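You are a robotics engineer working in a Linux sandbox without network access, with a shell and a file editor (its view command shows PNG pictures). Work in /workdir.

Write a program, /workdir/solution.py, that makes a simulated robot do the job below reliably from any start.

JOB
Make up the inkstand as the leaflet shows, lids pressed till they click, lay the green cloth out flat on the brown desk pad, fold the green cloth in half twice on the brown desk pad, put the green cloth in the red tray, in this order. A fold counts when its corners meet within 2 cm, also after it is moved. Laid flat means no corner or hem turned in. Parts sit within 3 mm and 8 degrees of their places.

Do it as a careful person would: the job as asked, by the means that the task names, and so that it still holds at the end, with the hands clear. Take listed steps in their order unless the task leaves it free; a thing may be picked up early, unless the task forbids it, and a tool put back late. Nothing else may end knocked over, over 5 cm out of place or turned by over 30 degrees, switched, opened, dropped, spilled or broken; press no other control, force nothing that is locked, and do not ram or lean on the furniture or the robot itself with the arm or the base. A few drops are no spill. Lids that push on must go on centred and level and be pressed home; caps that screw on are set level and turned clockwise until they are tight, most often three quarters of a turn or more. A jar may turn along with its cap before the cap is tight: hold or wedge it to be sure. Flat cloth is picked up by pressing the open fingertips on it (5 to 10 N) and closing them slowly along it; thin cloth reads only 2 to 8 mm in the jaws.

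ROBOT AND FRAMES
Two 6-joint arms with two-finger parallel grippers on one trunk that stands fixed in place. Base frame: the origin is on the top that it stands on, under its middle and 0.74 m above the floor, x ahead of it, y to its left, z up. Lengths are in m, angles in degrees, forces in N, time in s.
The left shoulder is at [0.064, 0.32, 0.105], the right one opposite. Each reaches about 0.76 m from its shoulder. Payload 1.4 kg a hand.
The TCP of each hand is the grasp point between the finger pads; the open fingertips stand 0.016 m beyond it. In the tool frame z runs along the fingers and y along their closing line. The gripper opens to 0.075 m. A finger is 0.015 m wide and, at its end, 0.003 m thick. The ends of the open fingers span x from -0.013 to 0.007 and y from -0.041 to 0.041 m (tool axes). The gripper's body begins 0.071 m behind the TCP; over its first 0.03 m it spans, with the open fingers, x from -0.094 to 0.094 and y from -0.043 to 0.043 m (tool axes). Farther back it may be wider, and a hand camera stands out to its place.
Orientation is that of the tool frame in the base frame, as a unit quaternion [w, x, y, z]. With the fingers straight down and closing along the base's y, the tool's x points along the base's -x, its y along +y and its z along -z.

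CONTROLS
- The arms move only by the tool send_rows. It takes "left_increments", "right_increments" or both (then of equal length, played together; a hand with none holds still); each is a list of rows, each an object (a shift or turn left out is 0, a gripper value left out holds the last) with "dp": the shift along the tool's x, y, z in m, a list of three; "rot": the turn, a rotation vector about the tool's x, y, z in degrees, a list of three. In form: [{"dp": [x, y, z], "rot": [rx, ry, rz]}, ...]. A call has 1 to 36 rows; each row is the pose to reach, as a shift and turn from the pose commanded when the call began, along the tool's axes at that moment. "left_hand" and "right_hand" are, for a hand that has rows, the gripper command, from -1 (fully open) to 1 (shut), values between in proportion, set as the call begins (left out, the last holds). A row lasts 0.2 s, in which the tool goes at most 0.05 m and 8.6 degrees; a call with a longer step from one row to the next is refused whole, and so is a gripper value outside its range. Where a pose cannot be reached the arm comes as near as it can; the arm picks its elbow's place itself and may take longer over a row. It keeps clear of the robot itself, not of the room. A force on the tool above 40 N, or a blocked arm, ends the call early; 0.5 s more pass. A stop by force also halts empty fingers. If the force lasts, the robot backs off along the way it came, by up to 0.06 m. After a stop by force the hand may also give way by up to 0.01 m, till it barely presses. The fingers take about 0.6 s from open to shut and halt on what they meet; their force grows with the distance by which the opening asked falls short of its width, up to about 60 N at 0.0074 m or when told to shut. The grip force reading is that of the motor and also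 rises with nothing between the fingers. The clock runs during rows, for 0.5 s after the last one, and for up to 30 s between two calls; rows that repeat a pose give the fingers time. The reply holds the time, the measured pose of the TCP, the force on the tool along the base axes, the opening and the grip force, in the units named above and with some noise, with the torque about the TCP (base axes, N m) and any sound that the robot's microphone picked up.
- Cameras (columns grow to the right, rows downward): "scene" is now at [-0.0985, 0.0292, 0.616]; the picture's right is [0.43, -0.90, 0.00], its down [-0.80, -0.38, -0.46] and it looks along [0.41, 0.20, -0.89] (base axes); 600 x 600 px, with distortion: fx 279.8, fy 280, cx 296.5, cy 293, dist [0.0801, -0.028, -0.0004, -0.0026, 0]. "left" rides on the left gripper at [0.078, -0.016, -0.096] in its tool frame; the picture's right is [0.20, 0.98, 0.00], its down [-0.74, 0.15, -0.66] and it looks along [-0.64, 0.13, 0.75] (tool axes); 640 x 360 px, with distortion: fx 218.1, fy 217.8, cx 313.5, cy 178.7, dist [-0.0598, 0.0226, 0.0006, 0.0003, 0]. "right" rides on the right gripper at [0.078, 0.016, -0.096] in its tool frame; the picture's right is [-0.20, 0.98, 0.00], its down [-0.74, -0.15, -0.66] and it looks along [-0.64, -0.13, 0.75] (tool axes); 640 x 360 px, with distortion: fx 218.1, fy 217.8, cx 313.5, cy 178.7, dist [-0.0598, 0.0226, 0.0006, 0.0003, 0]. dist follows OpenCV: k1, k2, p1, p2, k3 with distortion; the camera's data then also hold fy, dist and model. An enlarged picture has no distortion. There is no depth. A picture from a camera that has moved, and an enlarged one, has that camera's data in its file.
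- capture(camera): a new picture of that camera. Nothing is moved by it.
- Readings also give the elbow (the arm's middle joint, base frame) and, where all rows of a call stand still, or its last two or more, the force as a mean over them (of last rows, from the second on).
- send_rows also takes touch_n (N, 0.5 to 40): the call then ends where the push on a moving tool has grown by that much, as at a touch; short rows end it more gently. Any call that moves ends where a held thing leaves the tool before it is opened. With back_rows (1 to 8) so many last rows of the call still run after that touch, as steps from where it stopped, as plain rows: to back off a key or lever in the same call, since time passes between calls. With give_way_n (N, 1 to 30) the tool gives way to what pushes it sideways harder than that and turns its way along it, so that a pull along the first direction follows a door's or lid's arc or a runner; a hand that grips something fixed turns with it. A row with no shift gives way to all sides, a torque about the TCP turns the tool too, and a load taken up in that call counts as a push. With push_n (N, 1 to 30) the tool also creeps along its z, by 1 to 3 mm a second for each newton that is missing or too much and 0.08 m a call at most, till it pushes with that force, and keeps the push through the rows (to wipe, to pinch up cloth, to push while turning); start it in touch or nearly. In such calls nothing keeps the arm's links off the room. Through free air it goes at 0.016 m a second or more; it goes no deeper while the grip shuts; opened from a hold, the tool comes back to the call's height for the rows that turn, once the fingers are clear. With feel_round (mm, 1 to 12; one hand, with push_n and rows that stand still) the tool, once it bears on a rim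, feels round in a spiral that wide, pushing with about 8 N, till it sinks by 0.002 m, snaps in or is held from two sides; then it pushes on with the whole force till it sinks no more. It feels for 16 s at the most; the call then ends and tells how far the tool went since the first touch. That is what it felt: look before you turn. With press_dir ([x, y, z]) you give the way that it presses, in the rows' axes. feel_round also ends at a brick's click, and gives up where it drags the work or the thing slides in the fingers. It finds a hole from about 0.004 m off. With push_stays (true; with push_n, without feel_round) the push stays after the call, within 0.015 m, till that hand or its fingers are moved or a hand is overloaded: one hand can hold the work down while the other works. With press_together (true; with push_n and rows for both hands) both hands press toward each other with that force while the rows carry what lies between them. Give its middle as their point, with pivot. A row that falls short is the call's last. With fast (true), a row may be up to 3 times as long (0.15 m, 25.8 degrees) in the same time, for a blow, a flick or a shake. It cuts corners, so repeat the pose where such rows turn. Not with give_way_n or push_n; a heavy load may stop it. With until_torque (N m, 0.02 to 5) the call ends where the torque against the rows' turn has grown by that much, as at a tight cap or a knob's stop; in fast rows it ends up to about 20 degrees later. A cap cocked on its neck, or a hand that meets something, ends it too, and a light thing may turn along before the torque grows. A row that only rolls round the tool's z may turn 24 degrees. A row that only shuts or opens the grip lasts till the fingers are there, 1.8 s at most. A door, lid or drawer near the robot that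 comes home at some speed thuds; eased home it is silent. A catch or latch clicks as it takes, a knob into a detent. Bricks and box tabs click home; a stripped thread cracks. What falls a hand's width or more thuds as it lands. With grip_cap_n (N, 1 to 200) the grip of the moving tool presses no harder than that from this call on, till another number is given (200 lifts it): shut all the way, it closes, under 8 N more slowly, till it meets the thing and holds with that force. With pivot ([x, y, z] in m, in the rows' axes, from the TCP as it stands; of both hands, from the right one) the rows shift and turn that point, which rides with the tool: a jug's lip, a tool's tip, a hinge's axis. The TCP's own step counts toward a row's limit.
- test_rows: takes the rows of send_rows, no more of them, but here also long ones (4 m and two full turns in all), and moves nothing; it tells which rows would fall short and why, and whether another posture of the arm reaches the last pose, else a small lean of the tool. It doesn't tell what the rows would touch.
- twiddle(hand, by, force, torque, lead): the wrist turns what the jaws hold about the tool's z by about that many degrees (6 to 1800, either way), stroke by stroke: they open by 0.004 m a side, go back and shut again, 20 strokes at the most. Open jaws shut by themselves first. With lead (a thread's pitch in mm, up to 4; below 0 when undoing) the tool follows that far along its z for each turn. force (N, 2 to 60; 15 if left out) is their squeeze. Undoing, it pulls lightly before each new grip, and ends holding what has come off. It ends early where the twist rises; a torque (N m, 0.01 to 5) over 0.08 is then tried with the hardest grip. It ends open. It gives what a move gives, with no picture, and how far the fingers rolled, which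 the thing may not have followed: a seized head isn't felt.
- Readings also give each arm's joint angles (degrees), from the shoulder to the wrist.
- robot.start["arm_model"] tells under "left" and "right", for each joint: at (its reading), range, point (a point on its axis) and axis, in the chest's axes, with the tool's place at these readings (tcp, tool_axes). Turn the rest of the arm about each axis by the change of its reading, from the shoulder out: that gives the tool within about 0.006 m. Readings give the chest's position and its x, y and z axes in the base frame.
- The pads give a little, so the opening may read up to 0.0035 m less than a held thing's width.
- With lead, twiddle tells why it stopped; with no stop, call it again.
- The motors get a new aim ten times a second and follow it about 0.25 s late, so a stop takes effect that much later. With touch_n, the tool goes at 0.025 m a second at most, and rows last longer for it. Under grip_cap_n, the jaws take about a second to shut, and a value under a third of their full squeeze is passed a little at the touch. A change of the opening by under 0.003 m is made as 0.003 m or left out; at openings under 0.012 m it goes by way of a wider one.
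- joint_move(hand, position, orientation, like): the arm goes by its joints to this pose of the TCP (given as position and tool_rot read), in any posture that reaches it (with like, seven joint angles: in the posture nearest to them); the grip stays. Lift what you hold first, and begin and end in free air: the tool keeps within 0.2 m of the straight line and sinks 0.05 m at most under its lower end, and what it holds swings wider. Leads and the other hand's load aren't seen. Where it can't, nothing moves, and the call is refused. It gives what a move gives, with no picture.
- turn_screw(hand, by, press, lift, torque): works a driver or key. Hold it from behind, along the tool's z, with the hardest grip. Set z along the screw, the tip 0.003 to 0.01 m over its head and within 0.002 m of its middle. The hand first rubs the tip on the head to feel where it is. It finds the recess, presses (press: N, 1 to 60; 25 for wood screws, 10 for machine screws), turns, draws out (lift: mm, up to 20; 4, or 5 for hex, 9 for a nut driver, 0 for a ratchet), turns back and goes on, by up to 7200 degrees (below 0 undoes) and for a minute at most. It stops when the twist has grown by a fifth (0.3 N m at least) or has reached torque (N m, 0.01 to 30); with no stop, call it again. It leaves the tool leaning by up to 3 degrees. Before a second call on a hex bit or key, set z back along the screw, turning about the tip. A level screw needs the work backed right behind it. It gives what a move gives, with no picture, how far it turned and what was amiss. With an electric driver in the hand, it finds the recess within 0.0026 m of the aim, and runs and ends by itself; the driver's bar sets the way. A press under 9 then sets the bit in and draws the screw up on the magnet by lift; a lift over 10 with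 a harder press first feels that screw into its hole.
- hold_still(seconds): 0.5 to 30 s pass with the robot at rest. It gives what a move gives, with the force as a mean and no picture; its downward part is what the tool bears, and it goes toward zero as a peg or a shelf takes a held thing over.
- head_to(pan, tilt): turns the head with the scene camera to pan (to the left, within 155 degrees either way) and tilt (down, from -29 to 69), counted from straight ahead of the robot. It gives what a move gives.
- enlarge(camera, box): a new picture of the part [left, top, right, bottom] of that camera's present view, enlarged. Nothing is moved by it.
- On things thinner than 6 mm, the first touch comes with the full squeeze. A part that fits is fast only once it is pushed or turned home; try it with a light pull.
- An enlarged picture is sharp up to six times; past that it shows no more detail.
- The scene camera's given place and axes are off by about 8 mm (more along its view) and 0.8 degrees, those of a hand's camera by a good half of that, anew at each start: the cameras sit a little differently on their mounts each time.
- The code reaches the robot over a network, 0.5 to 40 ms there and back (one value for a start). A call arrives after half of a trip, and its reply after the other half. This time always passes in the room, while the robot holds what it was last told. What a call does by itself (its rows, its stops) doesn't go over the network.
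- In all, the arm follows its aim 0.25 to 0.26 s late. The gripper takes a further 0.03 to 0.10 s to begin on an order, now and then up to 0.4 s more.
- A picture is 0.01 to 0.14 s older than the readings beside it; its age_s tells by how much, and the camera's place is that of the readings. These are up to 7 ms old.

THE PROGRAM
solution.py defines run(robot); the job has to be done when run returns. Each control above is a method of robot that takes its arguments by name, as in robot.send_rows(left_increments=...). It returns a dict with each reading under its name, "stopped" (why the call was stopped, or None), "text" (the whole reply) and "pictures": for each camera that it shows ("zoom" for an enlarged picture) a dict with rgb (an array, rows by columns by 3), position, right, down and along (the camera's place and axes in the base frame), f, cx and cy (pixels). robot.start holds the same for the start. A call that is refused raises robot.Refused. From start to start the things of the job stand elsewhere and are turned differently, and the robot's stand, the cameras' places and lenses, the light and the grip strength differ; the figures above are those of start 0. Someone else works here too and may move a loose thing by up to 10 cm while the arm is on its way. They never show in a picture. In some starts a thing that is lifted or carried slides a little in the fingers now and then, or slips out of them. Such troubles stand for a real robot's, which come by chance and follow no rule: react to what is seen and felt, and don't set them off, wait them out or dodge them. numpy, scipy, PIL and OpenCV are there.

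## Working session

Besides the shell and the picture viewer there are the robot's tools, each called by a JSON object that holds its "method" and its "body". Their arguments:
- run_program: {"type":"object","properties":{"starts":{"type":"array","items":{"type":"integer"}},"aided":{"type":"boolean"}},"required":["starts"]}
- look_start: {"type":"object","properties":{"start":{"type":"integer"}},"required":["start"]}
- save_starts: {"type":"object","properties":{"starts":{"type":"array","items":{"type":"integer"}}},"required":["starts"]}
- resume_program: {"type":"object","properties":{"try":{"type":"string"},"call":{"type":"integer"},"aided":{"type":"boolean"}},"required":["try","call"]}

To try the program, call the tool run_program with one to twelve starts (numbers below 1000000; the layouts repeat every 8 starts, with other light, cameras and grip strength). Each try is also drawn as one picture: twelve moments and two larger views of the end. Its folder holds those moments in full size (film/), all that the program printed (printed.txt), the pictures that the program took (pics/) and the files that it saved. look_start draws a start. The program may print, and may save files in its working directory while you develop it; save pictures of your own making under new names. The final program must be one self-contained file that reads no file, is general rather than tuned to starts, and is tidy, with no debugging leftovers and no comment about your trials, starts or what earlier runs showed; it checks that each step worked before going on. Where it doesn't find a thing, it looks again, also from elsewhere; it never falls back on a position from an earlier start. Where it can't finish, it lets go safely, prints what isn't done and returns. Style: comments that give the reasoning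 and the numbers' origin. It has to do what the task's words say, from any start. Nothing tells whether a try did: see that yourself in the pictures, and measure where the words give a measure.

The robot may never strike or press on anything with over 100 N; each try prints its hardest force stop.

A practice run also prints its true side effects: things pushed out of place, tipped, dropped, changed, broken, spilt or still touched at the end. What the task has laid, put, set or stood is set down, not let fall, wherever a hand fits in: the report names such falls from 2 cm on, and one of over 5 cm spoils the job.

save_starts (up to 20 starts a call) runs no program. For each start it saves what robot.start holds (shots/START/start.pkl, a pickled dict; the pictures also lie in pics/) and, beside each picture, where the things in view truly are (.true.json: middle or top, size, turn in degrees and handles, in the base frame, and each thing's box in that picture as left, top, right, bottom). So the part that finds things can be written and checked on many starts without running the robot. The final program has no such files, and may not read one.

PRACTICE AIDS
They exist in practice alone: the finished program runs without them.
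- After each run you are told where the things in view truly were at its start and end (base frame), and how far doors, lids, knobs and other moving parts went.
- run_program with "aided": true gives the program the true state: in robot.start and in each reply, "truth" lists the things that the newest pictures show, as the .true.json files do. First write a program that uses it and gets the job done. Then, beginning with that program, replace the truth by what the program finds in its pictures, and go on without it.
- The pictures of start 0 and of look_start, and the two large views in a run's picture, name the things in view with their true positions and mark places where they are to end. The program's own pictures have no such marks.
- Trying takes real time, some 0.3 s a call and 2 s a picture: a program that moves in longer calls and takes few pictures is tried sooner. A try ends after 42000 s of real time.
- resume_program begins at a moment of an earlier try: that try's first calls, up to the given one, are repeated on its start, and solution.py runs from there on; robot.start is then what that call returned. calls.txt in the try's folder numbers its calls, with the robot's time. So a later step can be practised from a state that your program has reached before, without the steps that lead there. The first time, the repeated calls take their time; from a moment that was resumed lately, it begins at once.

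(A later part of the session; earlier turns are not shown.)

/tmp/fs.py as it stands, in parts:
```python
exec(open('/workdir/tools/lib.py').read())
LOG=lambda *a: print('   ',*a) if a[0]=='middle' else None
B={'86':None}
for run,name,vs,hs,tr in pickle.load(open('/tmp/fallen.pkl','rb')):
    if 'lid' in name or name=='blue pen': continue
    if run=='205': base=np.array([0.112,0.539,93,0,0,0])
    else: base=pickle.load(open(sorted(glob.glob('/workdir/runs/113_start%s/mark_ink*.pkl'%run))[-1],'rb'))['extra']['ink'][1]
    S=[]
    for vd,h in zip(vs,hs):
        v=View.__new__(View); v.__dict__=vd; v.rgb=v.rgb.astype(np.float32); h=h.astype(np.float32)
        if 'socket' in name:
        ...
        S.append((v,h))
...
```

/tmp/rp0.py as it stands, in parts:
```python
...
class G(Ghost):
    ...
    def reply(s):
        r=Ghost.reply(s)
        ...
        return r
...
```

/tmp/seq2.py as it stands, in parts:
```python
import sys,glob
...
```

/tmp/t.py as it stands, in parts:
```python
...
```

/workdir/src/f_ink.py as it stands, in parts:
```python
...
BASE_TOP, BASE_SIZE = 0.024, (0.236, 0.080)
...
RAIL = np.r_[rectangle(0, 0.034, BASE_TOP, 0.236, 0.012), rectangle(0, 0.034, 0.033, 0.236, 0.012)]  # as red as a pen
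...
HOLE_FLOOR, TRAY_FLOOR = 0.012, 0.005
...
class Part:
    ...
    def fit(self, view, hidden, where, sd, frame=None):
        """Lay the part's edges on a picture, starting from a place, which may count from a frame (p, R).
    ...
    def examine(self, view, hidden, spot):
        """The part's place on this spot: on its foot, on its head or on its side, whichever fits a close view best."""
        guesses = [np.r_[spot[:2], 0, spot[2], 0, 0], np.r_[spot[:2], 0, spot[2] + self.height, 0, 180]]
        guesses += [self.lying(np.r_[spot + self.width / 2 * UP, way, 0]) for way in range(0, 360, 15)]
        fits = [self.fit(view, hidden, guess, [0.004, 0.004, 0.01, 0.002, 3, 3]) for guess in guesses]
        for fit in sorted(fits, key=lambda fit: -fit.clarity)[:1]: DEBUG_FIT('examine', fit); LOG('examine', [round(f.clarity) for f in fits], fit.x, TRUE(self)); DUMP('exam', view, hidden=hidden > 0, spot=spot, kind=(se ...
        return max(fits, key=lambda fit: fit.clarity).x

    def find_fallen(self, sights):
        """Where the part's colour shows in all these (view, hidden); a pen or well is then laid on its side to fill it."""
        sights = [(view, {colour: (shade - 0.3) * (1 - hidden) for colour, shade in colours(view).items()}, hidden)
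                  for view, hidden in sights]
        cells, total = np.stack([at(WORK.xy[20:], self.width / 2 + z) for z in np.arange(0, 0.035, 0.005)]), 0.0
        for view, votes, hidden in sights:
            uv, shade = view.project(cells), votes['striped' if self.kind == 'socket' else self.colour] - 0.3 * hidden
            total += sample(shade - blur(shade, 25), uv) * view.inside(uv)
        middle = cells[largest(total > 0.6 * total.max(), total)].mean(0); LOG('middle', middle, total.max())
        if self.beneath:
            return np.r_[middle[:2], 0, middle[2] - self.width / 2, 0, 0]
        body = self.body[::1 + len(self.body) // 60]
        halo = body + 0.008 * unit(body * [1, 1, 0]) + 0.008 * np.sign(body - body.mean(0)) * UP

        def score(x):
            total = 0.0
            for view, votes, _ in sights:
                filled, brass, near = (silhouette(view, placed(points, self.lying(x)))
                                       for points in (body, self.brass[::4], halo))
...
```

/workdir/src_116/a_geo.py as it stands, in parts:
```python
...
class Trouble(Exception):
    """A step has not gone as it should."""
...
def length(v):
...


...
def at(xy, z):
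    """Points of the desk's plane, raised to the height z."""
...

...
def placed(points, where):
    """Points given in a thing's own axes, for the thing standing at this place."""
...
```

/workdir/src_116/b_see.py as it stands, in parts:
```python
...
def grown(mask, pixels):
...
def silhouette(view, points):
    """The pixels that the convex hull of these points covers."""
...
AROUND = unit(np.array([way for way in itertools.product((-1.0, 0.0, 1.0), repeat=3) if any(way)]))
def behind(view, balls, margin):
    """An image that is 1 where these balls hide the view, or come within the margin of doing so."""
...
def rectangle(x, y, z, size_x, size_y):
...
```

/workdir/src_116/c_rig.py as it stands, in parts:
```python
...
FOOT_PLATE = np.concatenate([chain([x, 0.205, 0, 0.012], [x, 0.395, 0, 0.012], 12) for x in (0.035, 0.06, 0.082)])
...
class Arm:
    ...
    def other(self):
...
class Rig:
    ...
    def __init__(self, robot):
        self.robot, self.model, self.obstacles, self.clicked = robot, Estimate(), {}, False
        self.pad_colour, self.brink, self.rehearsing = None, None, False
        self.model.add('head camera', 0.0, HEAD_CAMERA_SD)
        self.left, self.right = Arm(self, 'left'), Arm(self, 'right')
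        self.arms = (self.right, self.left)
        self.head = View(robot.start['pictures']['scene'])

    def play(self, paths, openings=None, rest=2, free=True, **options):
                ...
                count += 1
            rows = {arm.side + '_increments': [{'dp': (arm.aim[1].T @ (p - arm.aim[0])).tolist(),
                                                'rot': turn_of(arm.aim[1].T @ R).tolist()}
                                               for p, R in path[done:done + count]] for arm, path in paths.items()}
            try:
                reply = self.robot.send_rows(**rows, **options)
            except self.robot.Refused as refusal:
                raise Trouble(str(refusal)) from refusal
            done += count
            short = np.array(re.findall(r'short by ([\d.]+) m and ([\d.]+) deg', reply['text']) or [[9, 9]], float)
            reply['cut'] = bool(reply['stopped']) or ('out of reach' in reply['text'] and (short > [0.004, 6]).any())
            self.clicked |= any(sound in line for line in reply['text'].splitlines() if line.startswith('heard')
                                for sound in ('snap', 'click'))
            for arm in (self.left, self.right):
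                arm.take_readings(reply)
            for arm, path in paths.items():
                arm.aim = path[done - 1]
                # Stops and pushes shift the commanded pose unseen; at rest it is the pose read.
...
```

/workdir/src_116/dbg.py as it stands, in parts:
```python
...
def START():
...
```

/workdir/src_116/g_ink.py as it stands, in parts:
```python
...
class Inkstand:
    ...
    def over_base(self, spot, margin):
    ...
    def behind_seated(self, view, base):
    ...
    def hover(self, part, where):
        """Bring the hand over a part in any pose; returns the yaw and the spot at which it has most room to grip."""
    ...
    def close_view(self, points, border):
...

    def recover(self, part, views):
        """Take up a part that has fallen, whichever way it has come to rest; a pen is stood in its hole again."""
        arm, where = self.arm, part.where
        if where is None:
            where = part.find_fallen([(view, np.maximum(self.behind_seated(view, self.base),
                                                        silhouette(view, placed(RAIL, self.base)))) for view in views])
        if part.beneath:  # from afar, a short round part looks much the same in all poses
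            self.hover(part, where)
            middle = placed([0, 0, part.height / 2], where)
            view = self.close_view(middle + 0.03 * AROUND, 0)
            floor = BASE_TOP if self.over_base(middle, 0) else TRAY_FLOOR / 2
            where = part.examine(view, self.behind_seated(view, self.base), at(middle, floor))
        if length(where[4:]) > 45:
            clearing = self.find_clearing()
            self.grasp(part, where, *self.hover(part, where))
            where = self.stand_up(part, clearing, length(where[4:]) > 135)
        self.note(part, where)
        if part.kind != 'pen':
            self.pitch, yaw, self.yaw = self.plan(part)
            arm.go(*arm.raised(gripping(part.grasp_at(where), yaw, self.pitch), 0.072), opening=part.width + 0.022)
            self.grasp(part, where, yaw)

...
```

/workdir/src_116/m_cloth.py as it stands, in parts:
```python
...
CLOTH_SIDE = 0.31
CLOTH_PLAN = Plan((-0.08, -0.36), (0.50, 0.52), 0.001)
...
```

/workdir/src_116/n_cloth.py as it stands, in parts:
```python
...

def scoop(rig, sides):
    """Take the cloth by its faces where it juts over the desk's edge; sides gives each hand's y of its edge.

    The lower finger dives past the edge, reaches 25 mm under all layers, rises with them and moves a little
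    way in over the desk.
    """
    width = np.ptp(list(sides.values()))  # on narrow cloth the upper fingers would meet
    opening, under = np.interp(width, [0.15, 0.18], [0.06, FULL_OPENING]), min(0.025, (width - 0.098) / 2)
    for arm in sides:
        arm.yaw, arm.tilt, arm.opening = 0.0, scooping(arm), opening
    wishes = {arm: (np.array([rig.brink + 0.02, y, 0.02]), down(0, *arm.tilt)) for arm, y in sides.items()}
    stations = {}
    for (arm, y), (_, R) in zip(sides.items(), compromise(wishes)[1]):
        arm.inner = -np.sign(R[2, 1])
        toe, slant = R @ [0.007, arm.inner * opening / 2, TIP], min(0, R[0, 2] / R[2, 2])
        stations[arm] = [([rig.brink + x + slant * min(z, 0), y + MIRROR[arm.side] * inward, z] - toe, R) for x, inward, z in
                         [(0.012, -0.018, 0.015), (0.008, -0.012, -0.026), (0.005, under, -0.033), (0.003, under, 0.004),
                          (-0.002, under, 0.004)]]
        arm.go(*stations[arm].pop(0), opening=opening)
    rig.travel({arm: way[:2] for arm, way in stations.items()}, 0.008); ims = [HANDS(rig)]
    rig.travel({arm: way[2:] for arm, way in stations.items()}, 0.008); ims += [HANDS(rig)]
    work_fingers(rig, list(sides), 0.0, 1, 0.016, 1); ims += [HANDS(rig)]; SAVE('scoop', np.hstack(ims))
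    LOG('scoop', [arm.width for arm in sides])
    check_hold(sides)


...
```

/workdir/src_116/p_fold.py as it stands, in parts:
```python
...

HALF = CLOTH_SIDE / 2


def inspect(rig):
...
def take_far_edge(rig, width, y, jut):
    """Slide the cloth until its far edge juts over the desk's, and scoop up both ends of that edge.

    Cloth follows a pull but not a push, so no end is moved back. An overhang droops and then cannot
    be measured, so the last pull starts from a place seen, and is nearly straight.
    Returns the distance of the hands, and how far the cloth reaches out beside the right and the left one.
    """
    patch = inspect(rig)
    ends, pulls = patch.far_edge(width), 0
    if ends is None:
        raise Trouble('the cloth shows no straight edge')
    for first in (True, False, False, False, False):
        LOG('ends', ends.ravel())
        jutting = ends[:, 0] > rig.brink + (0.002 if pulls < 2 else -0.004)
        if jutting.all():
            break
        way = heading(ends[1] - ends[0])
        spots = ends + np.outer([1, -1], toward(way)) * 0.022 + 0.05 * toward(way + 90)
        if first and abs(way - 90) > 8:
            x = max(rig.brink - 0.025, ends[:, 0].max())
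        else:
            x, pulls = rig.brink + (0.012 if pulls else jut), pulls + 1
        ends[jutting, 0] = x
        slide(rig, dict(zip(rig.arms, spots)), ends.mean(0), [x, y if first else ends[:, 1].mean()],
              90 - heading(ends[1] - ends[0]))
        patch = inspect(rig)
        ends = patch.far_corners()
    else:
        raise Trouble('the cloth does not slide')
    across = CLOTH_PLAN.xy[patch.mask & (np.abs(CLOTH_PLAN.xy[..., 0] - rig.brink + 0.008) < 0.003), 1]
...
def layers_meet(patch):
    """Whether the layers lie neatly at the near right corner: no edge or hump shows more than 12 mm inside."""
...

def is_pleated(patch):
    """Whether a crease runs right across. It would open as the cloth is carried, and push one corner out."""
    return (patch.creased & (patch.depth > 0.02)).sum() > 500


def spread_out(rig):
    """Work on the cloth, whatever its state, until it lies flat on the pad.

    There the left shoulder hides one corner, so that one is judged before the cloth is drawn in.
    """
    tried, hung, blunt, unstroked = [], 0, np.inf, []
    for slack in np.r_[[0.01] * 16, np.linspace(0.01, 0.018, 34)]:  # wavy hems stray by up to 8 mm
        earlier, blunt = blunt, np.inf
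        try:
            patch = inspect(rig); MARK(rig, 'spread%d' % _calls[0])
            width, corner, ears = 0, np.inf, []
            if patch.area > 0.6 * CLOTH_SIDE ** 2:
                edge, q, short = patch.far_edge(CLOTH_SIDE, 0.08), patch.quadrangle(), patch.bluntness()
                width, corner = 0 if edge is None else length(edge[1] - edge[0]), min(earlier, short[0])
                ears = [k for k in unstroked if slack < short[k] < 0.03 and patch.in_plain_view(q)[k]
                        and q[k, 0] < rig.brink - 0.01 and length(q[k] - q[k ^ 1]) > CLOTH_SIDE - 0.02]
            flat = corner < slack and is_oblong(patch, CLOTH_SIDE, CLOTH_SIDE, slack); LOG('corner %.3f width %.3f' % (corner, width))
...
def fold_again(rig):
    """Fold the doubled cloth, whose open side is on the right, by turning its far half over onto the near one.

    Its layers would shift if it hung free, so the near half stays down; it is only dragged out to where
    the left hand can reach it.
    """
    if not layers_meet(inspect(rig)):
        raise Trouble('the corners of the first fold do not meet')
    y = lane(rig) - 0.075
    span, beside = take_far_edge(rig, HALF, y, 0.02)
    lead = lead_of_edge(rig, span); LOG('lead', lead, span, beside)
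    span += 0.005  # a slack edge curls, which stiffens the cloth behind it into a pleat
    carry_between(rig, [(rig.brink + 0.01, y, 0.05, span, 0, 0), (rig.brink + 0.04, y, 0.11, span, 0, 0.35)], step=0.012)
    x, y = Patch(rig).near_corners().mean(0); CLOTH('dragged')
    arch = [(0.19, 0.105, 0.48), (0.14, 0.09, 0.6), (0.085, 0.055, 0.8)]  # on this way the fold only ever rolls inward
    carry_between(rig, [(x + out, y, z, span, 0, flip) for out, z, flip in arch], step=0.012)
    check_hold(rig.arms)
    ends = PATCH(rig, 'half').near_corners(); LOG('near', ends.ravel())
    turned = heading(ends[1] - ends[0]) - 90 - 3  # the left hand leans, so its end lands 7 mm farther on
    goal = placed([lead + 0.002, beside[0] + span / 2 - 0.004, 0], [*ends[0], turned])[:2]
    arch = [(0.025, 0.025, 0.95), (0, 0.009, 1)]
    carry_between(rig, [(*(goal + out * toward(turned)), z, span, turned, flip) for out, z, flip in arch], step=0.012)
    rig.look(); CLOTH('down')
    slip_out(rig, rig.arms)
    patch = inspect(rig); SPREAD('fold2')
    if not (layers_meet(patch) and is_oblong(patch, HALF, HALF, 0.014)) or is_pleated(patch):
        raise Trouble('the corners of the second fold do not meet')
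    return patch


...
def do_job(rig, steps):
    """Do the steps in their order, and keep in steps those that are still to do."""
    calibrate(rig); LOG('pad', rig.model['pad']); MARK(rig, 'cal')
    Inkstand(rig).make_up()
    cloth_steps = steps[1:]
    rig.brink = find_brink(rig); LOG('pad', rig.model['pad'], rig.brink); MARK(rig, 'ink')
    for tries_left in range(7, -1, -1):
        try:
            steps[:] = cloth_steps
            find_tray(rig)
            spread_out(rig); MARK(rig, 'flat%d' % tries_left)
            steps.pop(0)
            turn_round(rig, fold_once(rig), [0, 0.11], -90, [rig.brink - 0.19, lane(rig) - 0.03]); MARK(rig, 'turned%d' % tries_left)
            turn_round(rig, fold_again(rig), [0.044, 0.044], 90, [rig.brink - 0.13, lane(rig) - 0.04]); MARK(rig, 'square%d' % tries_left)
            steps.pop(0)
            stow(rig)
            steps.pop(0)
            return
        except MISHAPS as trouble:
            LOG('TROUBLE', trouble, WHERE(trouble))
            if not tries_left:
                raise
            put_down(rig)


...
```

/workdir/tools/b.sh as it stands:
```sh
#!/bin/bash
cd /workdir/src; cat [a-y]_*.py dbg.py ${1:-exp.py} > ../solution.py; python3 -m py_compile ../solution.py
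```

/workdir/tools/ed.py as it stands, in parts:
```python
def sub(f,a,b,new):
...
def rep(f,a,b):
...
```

```bash
cd /workdir/runs && python3 /tmp/seq2.py 116_start20[0134789] 116_start21[01] | cut -c1-520; cd ..; python3 /tmp/ly.py 2>&1 | cut -c1-200
```

```text
116_start200 --H--s9------------x-
(358, [4.0, 2.7, 3.2, 2.3, 1.0, 0.9, 0.9, 0.9, 1.0])
116_start201 ---H--s9-----------s9x-
(379, [3.8, 2.8, 3.1, 2.4, 0.9, 1.0, 0.9, 0.9, 1.0])
(493, [3.6, 3.0, 3.2, 2.3, 1.0, 0.9, 1.0, 0.9, 3.6])
116_start203 P-P-H-x-H-P-H---------------x-

116_start204 yxPP-PP--H----H---s15---H----s15--s15--x---P-H--H-P---H----s9-----------s10--
(635, [3.6, 2.7, 3.1, 2.2, 0.9, 0.9, 0.9, 1.0, 0.9, 1.3, 1.3, 3.2, 1.3, 1.3, 2.8])
(785, [3.6, 2.7, 3.2, 2.1, 0.9, 0.9, 1.0, 0.9, 0.9, 1.3, 1.3, 3.2, 1.3, 1.3, 2.8])
(836, [3.5, 2.8, 3.2, 2.1, 0.9, 0.9, 1.0, 0.9, 0.9, 1.3, 1.3, 3.2, 1.3, 1.3, 2.8])
(1255, [3.6, 2.8, 3.1, 2.2, 0.9, 0.9, 0.9, 0.9, 0.9])
116_start207 -PPP--H---s9----------yyyPxP-PP---H---s9----------PP-s15-y-H-P----P-H--s9-----P--H----H---s9-----------s10--
(489, [3.7, 2.8, 3.2, 2.4, 0.9, 0.9, 1.0, 0.9, 1.1])
(940, [3.6, 2.8, 3.2, 2.2, 0.9, 1.0, 0.9, 1.0, 0.9])
(1120, [3.7, 2.8, 3.2, 2.1, 1.0, 0.9, 1.0, 0.9, 1.0, 1.3, 1.4, 3.4, 1.3, 1.4, 2.7])
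(1432, [3.6, 2.8, 3.2, 2.4, 0.9, 0.9, 1.0, 0.9, 1.0])
116_start208 P---H--s9------------x-
(401, [3.7, 2.8, 3.1, 2.4, 0.9, 0.9, 0.9, 1.0, 0.9])
116_start209 P--H---------------s10x-
(533, [3.6, 3.0, 3.1, 2.2, 0.9, 1.0, 0.9, 0.9, 1.0, 3.2])
116_start210 PPxP--H---s9--------------
(510, [3.5, 2.8, 3.1, 2.2, 0.9, 0.9, 0.9, 1.0, 0.9])
116_start211 P--H--s9x----------s9--
(410, [4.1, 2.7, 3.2, 2.3, 0.9, 1.0, 0.9, 0.9, 0.9])
(524, [3.7, 2.9, 3.2, 2.1, 0.9, 0.9, 0.9, 1.0, 3.2])
200 422 half layers 139 pleat 2472 oblong off [-6. 21. 41. 17.] blunt [ 1.  4.  1. 14.] ragged 30
200 444 turned layers 0 pleat 3 oblong off [-1.  4.  3.  7.] blunt [6. 1. 2. 1.] ragged 3
200 485 quarter layers 0 pleat 329 oblong off [-0.  8.  4.  6.] blunt [2. 3. 3. 2.] ragged 2
201 450 half layers 4 pleat 207 oblong off [6. 2. 4. 2.] blunt [11.  4.  4.  2.] ragged 10
201 466 turned layers 0 pleat 1 oblong off [-1. 10.  4.  5.] blunt [5. 3. 4. 2.] ragged 8
201 507 quarter layers 0 pleat 85 oblong off [3. 9. 6. 5.] blunt [2. 4. 2. 2.] ragged 2
203 665 half layers 0 pleat 0 oblong off [ 8. -1.  8.  3.] blunt [4. 8. 4. 2.] ragged 7
203 681 turned layers 0 pleat 0 oblong off [ 0. 12.  0.  3.] blunt [11.  6.  3.  2.] ragged 5
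203 722 quarter layers 54 pleat 91 oblong off [6. 4. 4. 4.] blunt [5. 5. 1. 3.] ragged 4
204 1331 half layers 27 pleat 473 oblong off [13.  7. -1. -9.] blunt [2. 8. 2. 1.] ragged 8
204 1347 turned layers 45 pleat 164 oblong off [-3. -2.  4. 10.] blunt [26.  1.  2.  1.] ragged 8
204 1388 quarter layers 0 pleat 18 oblong off [4. 4. 3. 5.] blunt [3. 4. 2. 2.] ragged 2
207 340 turned layers 709 pleat 5058 oblong off [-22.  41.  74. -69.] blunt [11.  9.  6.  3.] ragged 15
207 567 half layers 69 pleat 115 oblong off [ 9. -6.  8.  8.] blunt [7. 2. 6. 0.] ragged 6
207 583 turned layers 0 pleat 0 oblong off [ 3. 12. -2.  6.] blunt [9. 6. 0. 1.] ragged 5
207 624 quarter layers 162 pleat 64 oblong off [6. 9. 3. 4.] blunt [5. 7. 1. 2.] ragged 6
207 1014 half layers 19 pleat 8284 oblong off [-16.  -2.  77.  42.] blunt [3. 3. 1. 3.] ragged 29
207 1038 turned layers 50 pleat 8 oblong off [ 3. 10. -2.  9.] blunt [12.  6.  2.  1.] ragged 6
207 1079 quarter layers 116 pleat 1277 oblong off [ 2. 11.  3.  6.] blunt [10.  7.  3.  3.] ragged 7
207 1514 half layers 185 pleat 357 oblong off [ 9. -1.  6.  1.] blunt [2. 2. 7. 1.] ragged 6
207 1529 turned layers 309 pleat 14 oblong off [4. 7. 1. 7.] blunt [7. 8. 1. 1.] ragged 8
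207 1776 half layers 0 pleat 0 oblong off [10.  4.  8.  3.] blunt [2. 3. 9. 1.] ragged 7
207 1792 turned layers 20 pleat 4 oblong off [ 1. 10.  0.  7.] blunt [5. 6. 1. 2.] ragged 5
207 1833 quarter layers 0 pleat 34 oblong off [5. 7. 5. 7.] blunt [6. 6. 1. 3.] ragged 4
208 473 half layers 0 pleat 71 oblong off [ 8.  6.  4. -7.] blunt [ 2. 11.  2.  1.] ragged 8
208 488 turned layers 0 pleat 0 oblong off [-1.  2.  3.  8.] blunt [5. 2. 1. 3.] ragged 7
208 529 quarter layers 0 pleat 0 oblong off [2. 9. 4. 6.] blunt [2. 2. 2. 1.] ragged 1
209 485 half layers 916 pleat 3316 oblong off [-28.  20.  58.  24.] blunt [ 1. 18.  3. 12.] ragged 35
209 508 turned layers 0 pleat 1 oblong off [-1.  7.  1.  7.] blunt [9. 1. 5. 0.] ragged 7
209 549 quarter layers 0 pleat 3 oblong off [-1.  8.  4.  5.] blunt [3. 2. 2. 2.] ragged 1
210 581 half layers 512 pleat 1491 oblong off [ 4. 15. 25. 11.] blunt [ 2.  4.  9. 11.] ragged 35
210 606 turned layers 31 pleat 0 oblong off [ 0.  1.  1. 11.] blunt [9. 1. 2. 0.] ragged 5
210 647 quarter layers 0 pleat 1 oblong off [2. 2. 5. 6.] blunt [5. 4. 1. 2.] ragged 4
211 337 half layers 872 pleat 4737 oblong off [  4. -50.   5.  27.] blunt [40.  0.  5.  9.] ragged 7
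211 484 half layers 1 pleat 5 oblong off [11.  0.  2.  5.] blunt [7. 6. 1. 3.] ragged 6
211 500 turned layers 0 pleat 0 oblong off [-1.  2.  3.  9.] blunt [16.  2.  3.  1.] ragged 3
211 541 quarter layers 0 pleat 0 oblong off [ 6. 11.  4.  2.] blunt [7. 8. 2. 2.] ragged 6
```

```bash
cd /workdir && cat > /tmp/e1.py <<'E'
exec(open('/workdir/tools/ed.py').read())
import inspect; print(inspect.signature(rep), inspect.signature(sub))
E
cat tools/ed.py; cat tools/final.py | head -70
```

```text
def sub(f,a,b,new):
    f='/workdir/src/'+f; s=open(f).read(); i=s.index(a); j=s.index(b,i+1) if b else len(s); open(f,'w').write(s[:i]+new+s[j:])
def rep(f,a,b):
    f='/workdir/src/'+f; s=open(f).read(); assert s.count(a)==1,(s.count(a),a); open(f,'w').write(s.replace(a,b))
"""Build the tidy solution from src/: drop every statement that only serves debugging."""
import ast, glob, re, sys, builtins
src = ''.join(open(f).read() for f in sorted(glob.glob('/workdir/src/[a-y]_*.py')))
src = re.sub(r"PATCH\(rig, '\w+'(?:, z=([^)]*))?\)", lambda m: 'Patch(rig%s)' % (', ' + m.group(1) if m.group(1) else ''), src)
src = src.replace('Rig(Spy(robot))', 'Rig(robot)').replace('def main(robot)', 'def run(robot)')
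src = re.sub(r"^ *(rig|arm)\.look\(\); (CLOTH|LOG).*\n", '', src, flags=re.M)
src = re.sub(r"^.*# DEBUG\n", '', src, flags=re.M)
dbg = ast.parse(open('/workdir/src/dbg.py').read())
NAMES = {n.name for n in dbg.body if isinstance(n, (ast.FunctionDef, ast.ClassDef))} - {'run'}
NAMES |= {t.id for n in dbg.body if isinstance(n, ast.Assign) for t in n.targets if isinstance(t, ast.Name)} | {'f0', 'f1', 'ims', 'SQ'}
def mentions(n):
    return any((isinstance(m, ast.Name) and m.id in NAMES) or (isinstance(m, ast.Attribute) and m.attr in NAMES) for m in ast.walk(n))
def is_debug(n):
    if isinstance(n, (ast.If, ast.For)):
        return all(map(is_debug, n.body + n.orelse))
    return isinstance(n, (ast.Expr, ast.Assign, ast.AugAssign)) and mentions(n)
while True:
    lines = src.split('\n'); tree = ast.parse(src)
    hit = next((n for n in ast.walk(tree) if isinstance(n, ast.stmt) and is_debug(n)), None)
    if hit is None: break
    a, b = hit.lineno - 1, hit.end_lineno - 1
    head, tail = lines[a].encode()[:hit.col_offset].decode(), lines[b].encode()[hit.end_col_offset:].decode()
    if head.rstrip().endswith(';'): new = [head.rstrip()[:-1] + tail]
    elif tail.lstrip().startswith(';'): new = [head + tail.lstrip()[1:].lstrip()]
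    elif head.strip() in ('', 'else:'): new = []
    else: raise SystemExit('cannot strip line %d: %s' % (a, lines[a]))
    src = '\n'.join(lines[:a] + new + lines[b + 1:])
src = src.replace('for c, left, right in sorted', 'for _, left, right in sorted')
tree = ast.parse(src); lines = src.split('\n')
for h in ast.walk(tree):
    if isinstance(h, ast.ExceptHandler) and h.name and not any(isinstance(m, ast.Name) and m.id == h.name for m in ast.walk(h)):
        lines[h.lineno - 1] = lines[h.lineno - 1].replace(' as %s:' % h.name, ':')
src = re.sub(r'\n{4,}', '\n\n\n', '\n'.join(l.rstrip() for l in lines)).strip('\n') + '\n'
out = sys.argv[1] if len(sys.argv) > 1 else '/workdir/solution.py'
open(out, 'w').write(src)
# checks: undefined and unused names, long lines, semicolons
import symtable
top = symtable.symtable(src, 'solution', 'exec'); defined = {s.get_name() for s in top.get_symbols() if s.is_assigned() or s.is_imported() or s.is_namespace()}
used = set()
def walk(t):
    free = set()
    for c in t.get_children(): free |= walk(c)
    for s in t.get_symbols():
        if s.is_referenced() and (s.is_global() or t is top):
            used.add(s.get_name())
            if s.get_name() not in defined and not hasattr(builtins, s.get_name()): print('UNDEFINED', s.get_name(), t.get_name())
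    return free | {s.get_name() for s in t.get_symbols() if s.is_free()}
walk(top)
for f in ast.walk(ast.parse(src)):
    if isinstance(f, ast.FunctionDef):
        names = [m for m in ast.walk(f) if isinstance(m, ast.Name)]
        un = ({m.id for m in names if isinstance(m.ctx, ast.Store)} | {a.arg for a in f.args.args}) - {m.id for m in names if isinstance(m.ctx, ast.Load)} - {'_', 'self'}
        if un: print('unused local', f.name, un)
print('unused globals', sorted(defined - used - {'run'}))
tree = ast.parse(src); attrs = {m.attr for m in ast.walk(tree) if isinstance(m, ast.Attribute) and isinstance(m.ctx, ast.Load)}
print('unused methods', [f.name for c in tree.body if isinstance(c, ast.ClassDef) for f in c.body if isinstance(f, ast.FunctionDef) and f.name not in attrs and not f.name.startswith('__')])
print('unused attributes', sorted({m.attr for m in ast.walk(tree) if isinstance(m, ast.Attribute) and isinstance(m.ctx, ast.Store)} - attrs))
L = src.split('\n'); print(len(L), 'lines;', sum(len(l) > 130 for l in L), 'over 130; longest', max(map(len, L)))
for i, l in enumerate(L):
    if re.search(r';', l.split('#')[0]) and '"""' not in l and re.search(r'\); |\]; ', l): print('semicolon', i + 1, l.strip()[:100])
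```

```bash
cd /workdir && cat > /tmp/e1.py <<'E'
exec(open('/workdir/tools/ed.py').read())
sub('g_ink.py', "    def recover(self, part, views):", "        if length(where[4:]) > 45:", '''    def decoys(self, view, part):
        """Where a picture shows known things that might be taken for this fallen part; for steel, any edge might."""
        hidden, hulls = self.behind_seated(view, self.base), [placed(RAIL, self.base)]
        hulls += [placed(other.body, other.where) for other in self.parts if other.where is not None]
        if part.kind == 'socket':
            hidden = np.maximum(hidden, behind(view, FOOT_PLATE, 0.015))
            hulls.append(placed(np.r_[rectangle(0, 0, 0, 0.25, 0.094), rectangle(0, 0, BASE_TOP, 0.24, 0.084)], self.base))
        return np.max([hidden] + [grown(silhouette(view, hull), 4) for hull in hulls], 0)

    def recover(self, part, views):
        """Take up a part that has fallen, whichever way it has come to rest; a pen is stood in its hole again."""
        arm, where = self.arm, part.where
        if where is None:
            where = part.find_fallen([(view, self.decoys(view, part)) for view in views])
        for _ in range(2 if part.beneath else 0):  # from afar, a short round part looks much the same in all poses
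            self.hover(part, where)
            middle = placed([0, 0, part.height / 2], where)
            view = self.close_view(middle + 0.035 * AROUND, 0)
            floor = BASE_TOP if self.over_base(middle, 0) else TRAY_FLOOR / 2
            where = part.examine(view, self.behind_seated(view, self.base), at(middle, floor))
''')
rep('c_rig.py', "self.pad_colour, self.brink, self.rehearsing = None, None, False", "self.pad_colour, self.brink, self.rehearsing, self.time, self.misses = None, None, False, 0.0, 0")
rep('c_rig.py', "            done += count\n", "            done, self.time = done + count, reply['t']\n")
rep('p_fold.py', "HALF = CLOTH_SIDE / 2\n", "HALF = CLOTH_SIDE / 2\nPATIENCE = 3600  # s; the job takes a quarter of that if nothing has to be done over\n")
rep('p_fold.py', "        earlier, blunt = blunt, np.inf\n", "        if rig.time > PATIENCE:\n            break\n        earlier, blunt = blunt, np.inf\n")
rep('p_fold.py', "            if not tries_left:\n", "            if not tries_left or rig.time > PATIENCE:\n")
sub('p_fold.py', "def is_pleated(patch):", "def spread_out", '''def is_pleated(patch, span):
    """Whether a crease of this length shows. It would open as the cloth is carried, or keep a corner tucked under."""
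    return (patch.creased & (patch.depth > 0.02)).sum() > 3 * span / CLOTH_PLAN.cell


''')
rep('p_fold.py', "    if not layers_meet(inspect(rig)):\n", "    patch = inspect(rig)\n    if not layers_meet(patch) or is_pleated(patch, 0.03):\n")
rep('p_fold.py', "or is_pleated(patch):", "or is_pleated(patch, HALF + 0.01):")
rep('n_cloth.py', "(-0.002, under, 0.004)]]", "(-0.002 - overlap(rig), under, 0.004)]]")
rep('n_cloth.py', "    LOG('scoop', [arm.width for arm in sides])\n", "    LOG('scoop', [arm.width for arm in sides])\n    rig.misses += not all(map(holds, sides))\n")
rep('n_cloth.py', "def scoop(rig, sides):", '''def overlap(rig):
    """How much farther cloth and fingers go to meet each other, once they have missed more than by chance."""
    return 0.003 * np.clip(rig.misses - 1, 0, 3)


def scoop(rig, sides):''')
rep('p_fold.py', "(0.012 if pulls else jut), pulls + 1", "(0.012 if pulls else jut) + overlap(rig), pulls + 1")
rep('f_ink.py', "        if self.beneath:\n            return np.r_[middle[:2]", "        if total.max() < 0.9:  # a part in plain view gathers 1.5 or more\n            raise Trouble('the %s is not to be found' % self.name)\n        if self.beneath:\n            return np.r_[middle[:2]")
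rep('f_ink.py', "        return max(fits, key=lambda fit: fit.clarity).x\n", "        best = max(fits, key=lambda fit: fit.clarity)\n        if best.count < 20:\n            raise Trouble('the %s is not where it seemed to lie' % self.name)\n        return best.x\n")
E
python3 /tmp/e1.py && grep -h "middle \[" runs/11[345]_*/log.txt | head -30; sed -i "s/if 'lid' in name or name=='blue pen': continue//" /tmp/fs.py; python3 /tmp/fs.py 2>&1 | cut -c1-170 | head -50
```

```text
    middle [0.1719 0.6021 0.0175] 1.5519899
86 steel socket ([0.174, 0.599, 0.01], 91) [0.1719 0.6021 0.0245] [0. 0.]
    middle [0.2306 0.5746 0.0196] 6.4273176
86 red pen ([0.249, 0.569, 0.017], 83) [0.2418 0.5705 0.0168] [-29.5066 -74.7786]
    middle [0.4078 0.4966 0.0343] 1.6847674
87 gold lid ([0.264, 0.55, 0.015], 0) [0.4078 0.4966 0.0298] [0. 0.]
    middle [0.3467 0.5842 0.0139] 8.098013
87 red pen ([0.345, 0.576, 0.011], 90) [0.352  0.5723 0.0096] [-80.4905 -25.4224]
    middle [0.2727 0.5282 0.0125] 7.1273465
87 blue pen ([0.348, 0.176, 0.006], 90) [0.2791 0.521  0.0072] [-75.0146 -47.0576]
    middle [0.2077 0.4693 0.0193] 1.5739846
88 steel socket ([0.202, 0.465, 0.01], 91) [0.2077 0.4693 0.0263] [0. 0.]
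    middle [0.4289 0.701  0.0452] 2.086167
89 gold lid ([0.373, 0.207, 0.01], 180) [0.4289 0.701  0.0407] [0. 0.]
    middle [0.243  0.521  0.0212] 1.491678
89 steel socket ([0.257, 0.521, 0.015], 91) [0.243  0.521  0.0282] [0. 0.]
    middle [0.3028 0.6628 0.0181] 0.6150512
Traceback (most recent call last):
  File "/tmp/fs.py", line 14, in <module>
    p=Part(*name.split()[::-1],0); w=p.find_fallen(S); print(run,name,tr[-1],placed([0,0,p.height/2],w),w[4:])
                                     ~~~~~~~~~~~~~^^^
  File "/workdir/src/f_ink.py", line 170, in find_fallen
    raise Trouble('the %s is not to be found' % self.name)
Trouble: the steel socket is not to be found
```

```bash
cd /workdir && python3 - <<'E'
import textwrap
c=open('src/exp_cloth.txt').read().replace('CAP[0] = 560','CAP[0] = 1050')
d=open('src/exp_drop.txt').read().replace("part.kind != 'inkwell' and (part.kind != 'pen' or rng.random() < 0.5)","part.kind == 'socket' and START() != 205").replace('CAP[0] = 1500','CAP[0] = 1100')
open('src/exp_mix.txt','w').write('if START() in (202, 204, 206, 207, 300, 301):\n'+textwrap.indent(c,'    ')+'else:\n'+textwrap.indent(d,'    '))
E
tools/b.sh exp_mix.txt && python3 tools/final.py /tmp/t.py
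```

```text
unused globals []
unused methods []
unused attributes []
2660 lines; 0 over 130; longest 128
semicolon 2017 wishes gives each arm's (point, R); the turns are kept small and near to those before.
```

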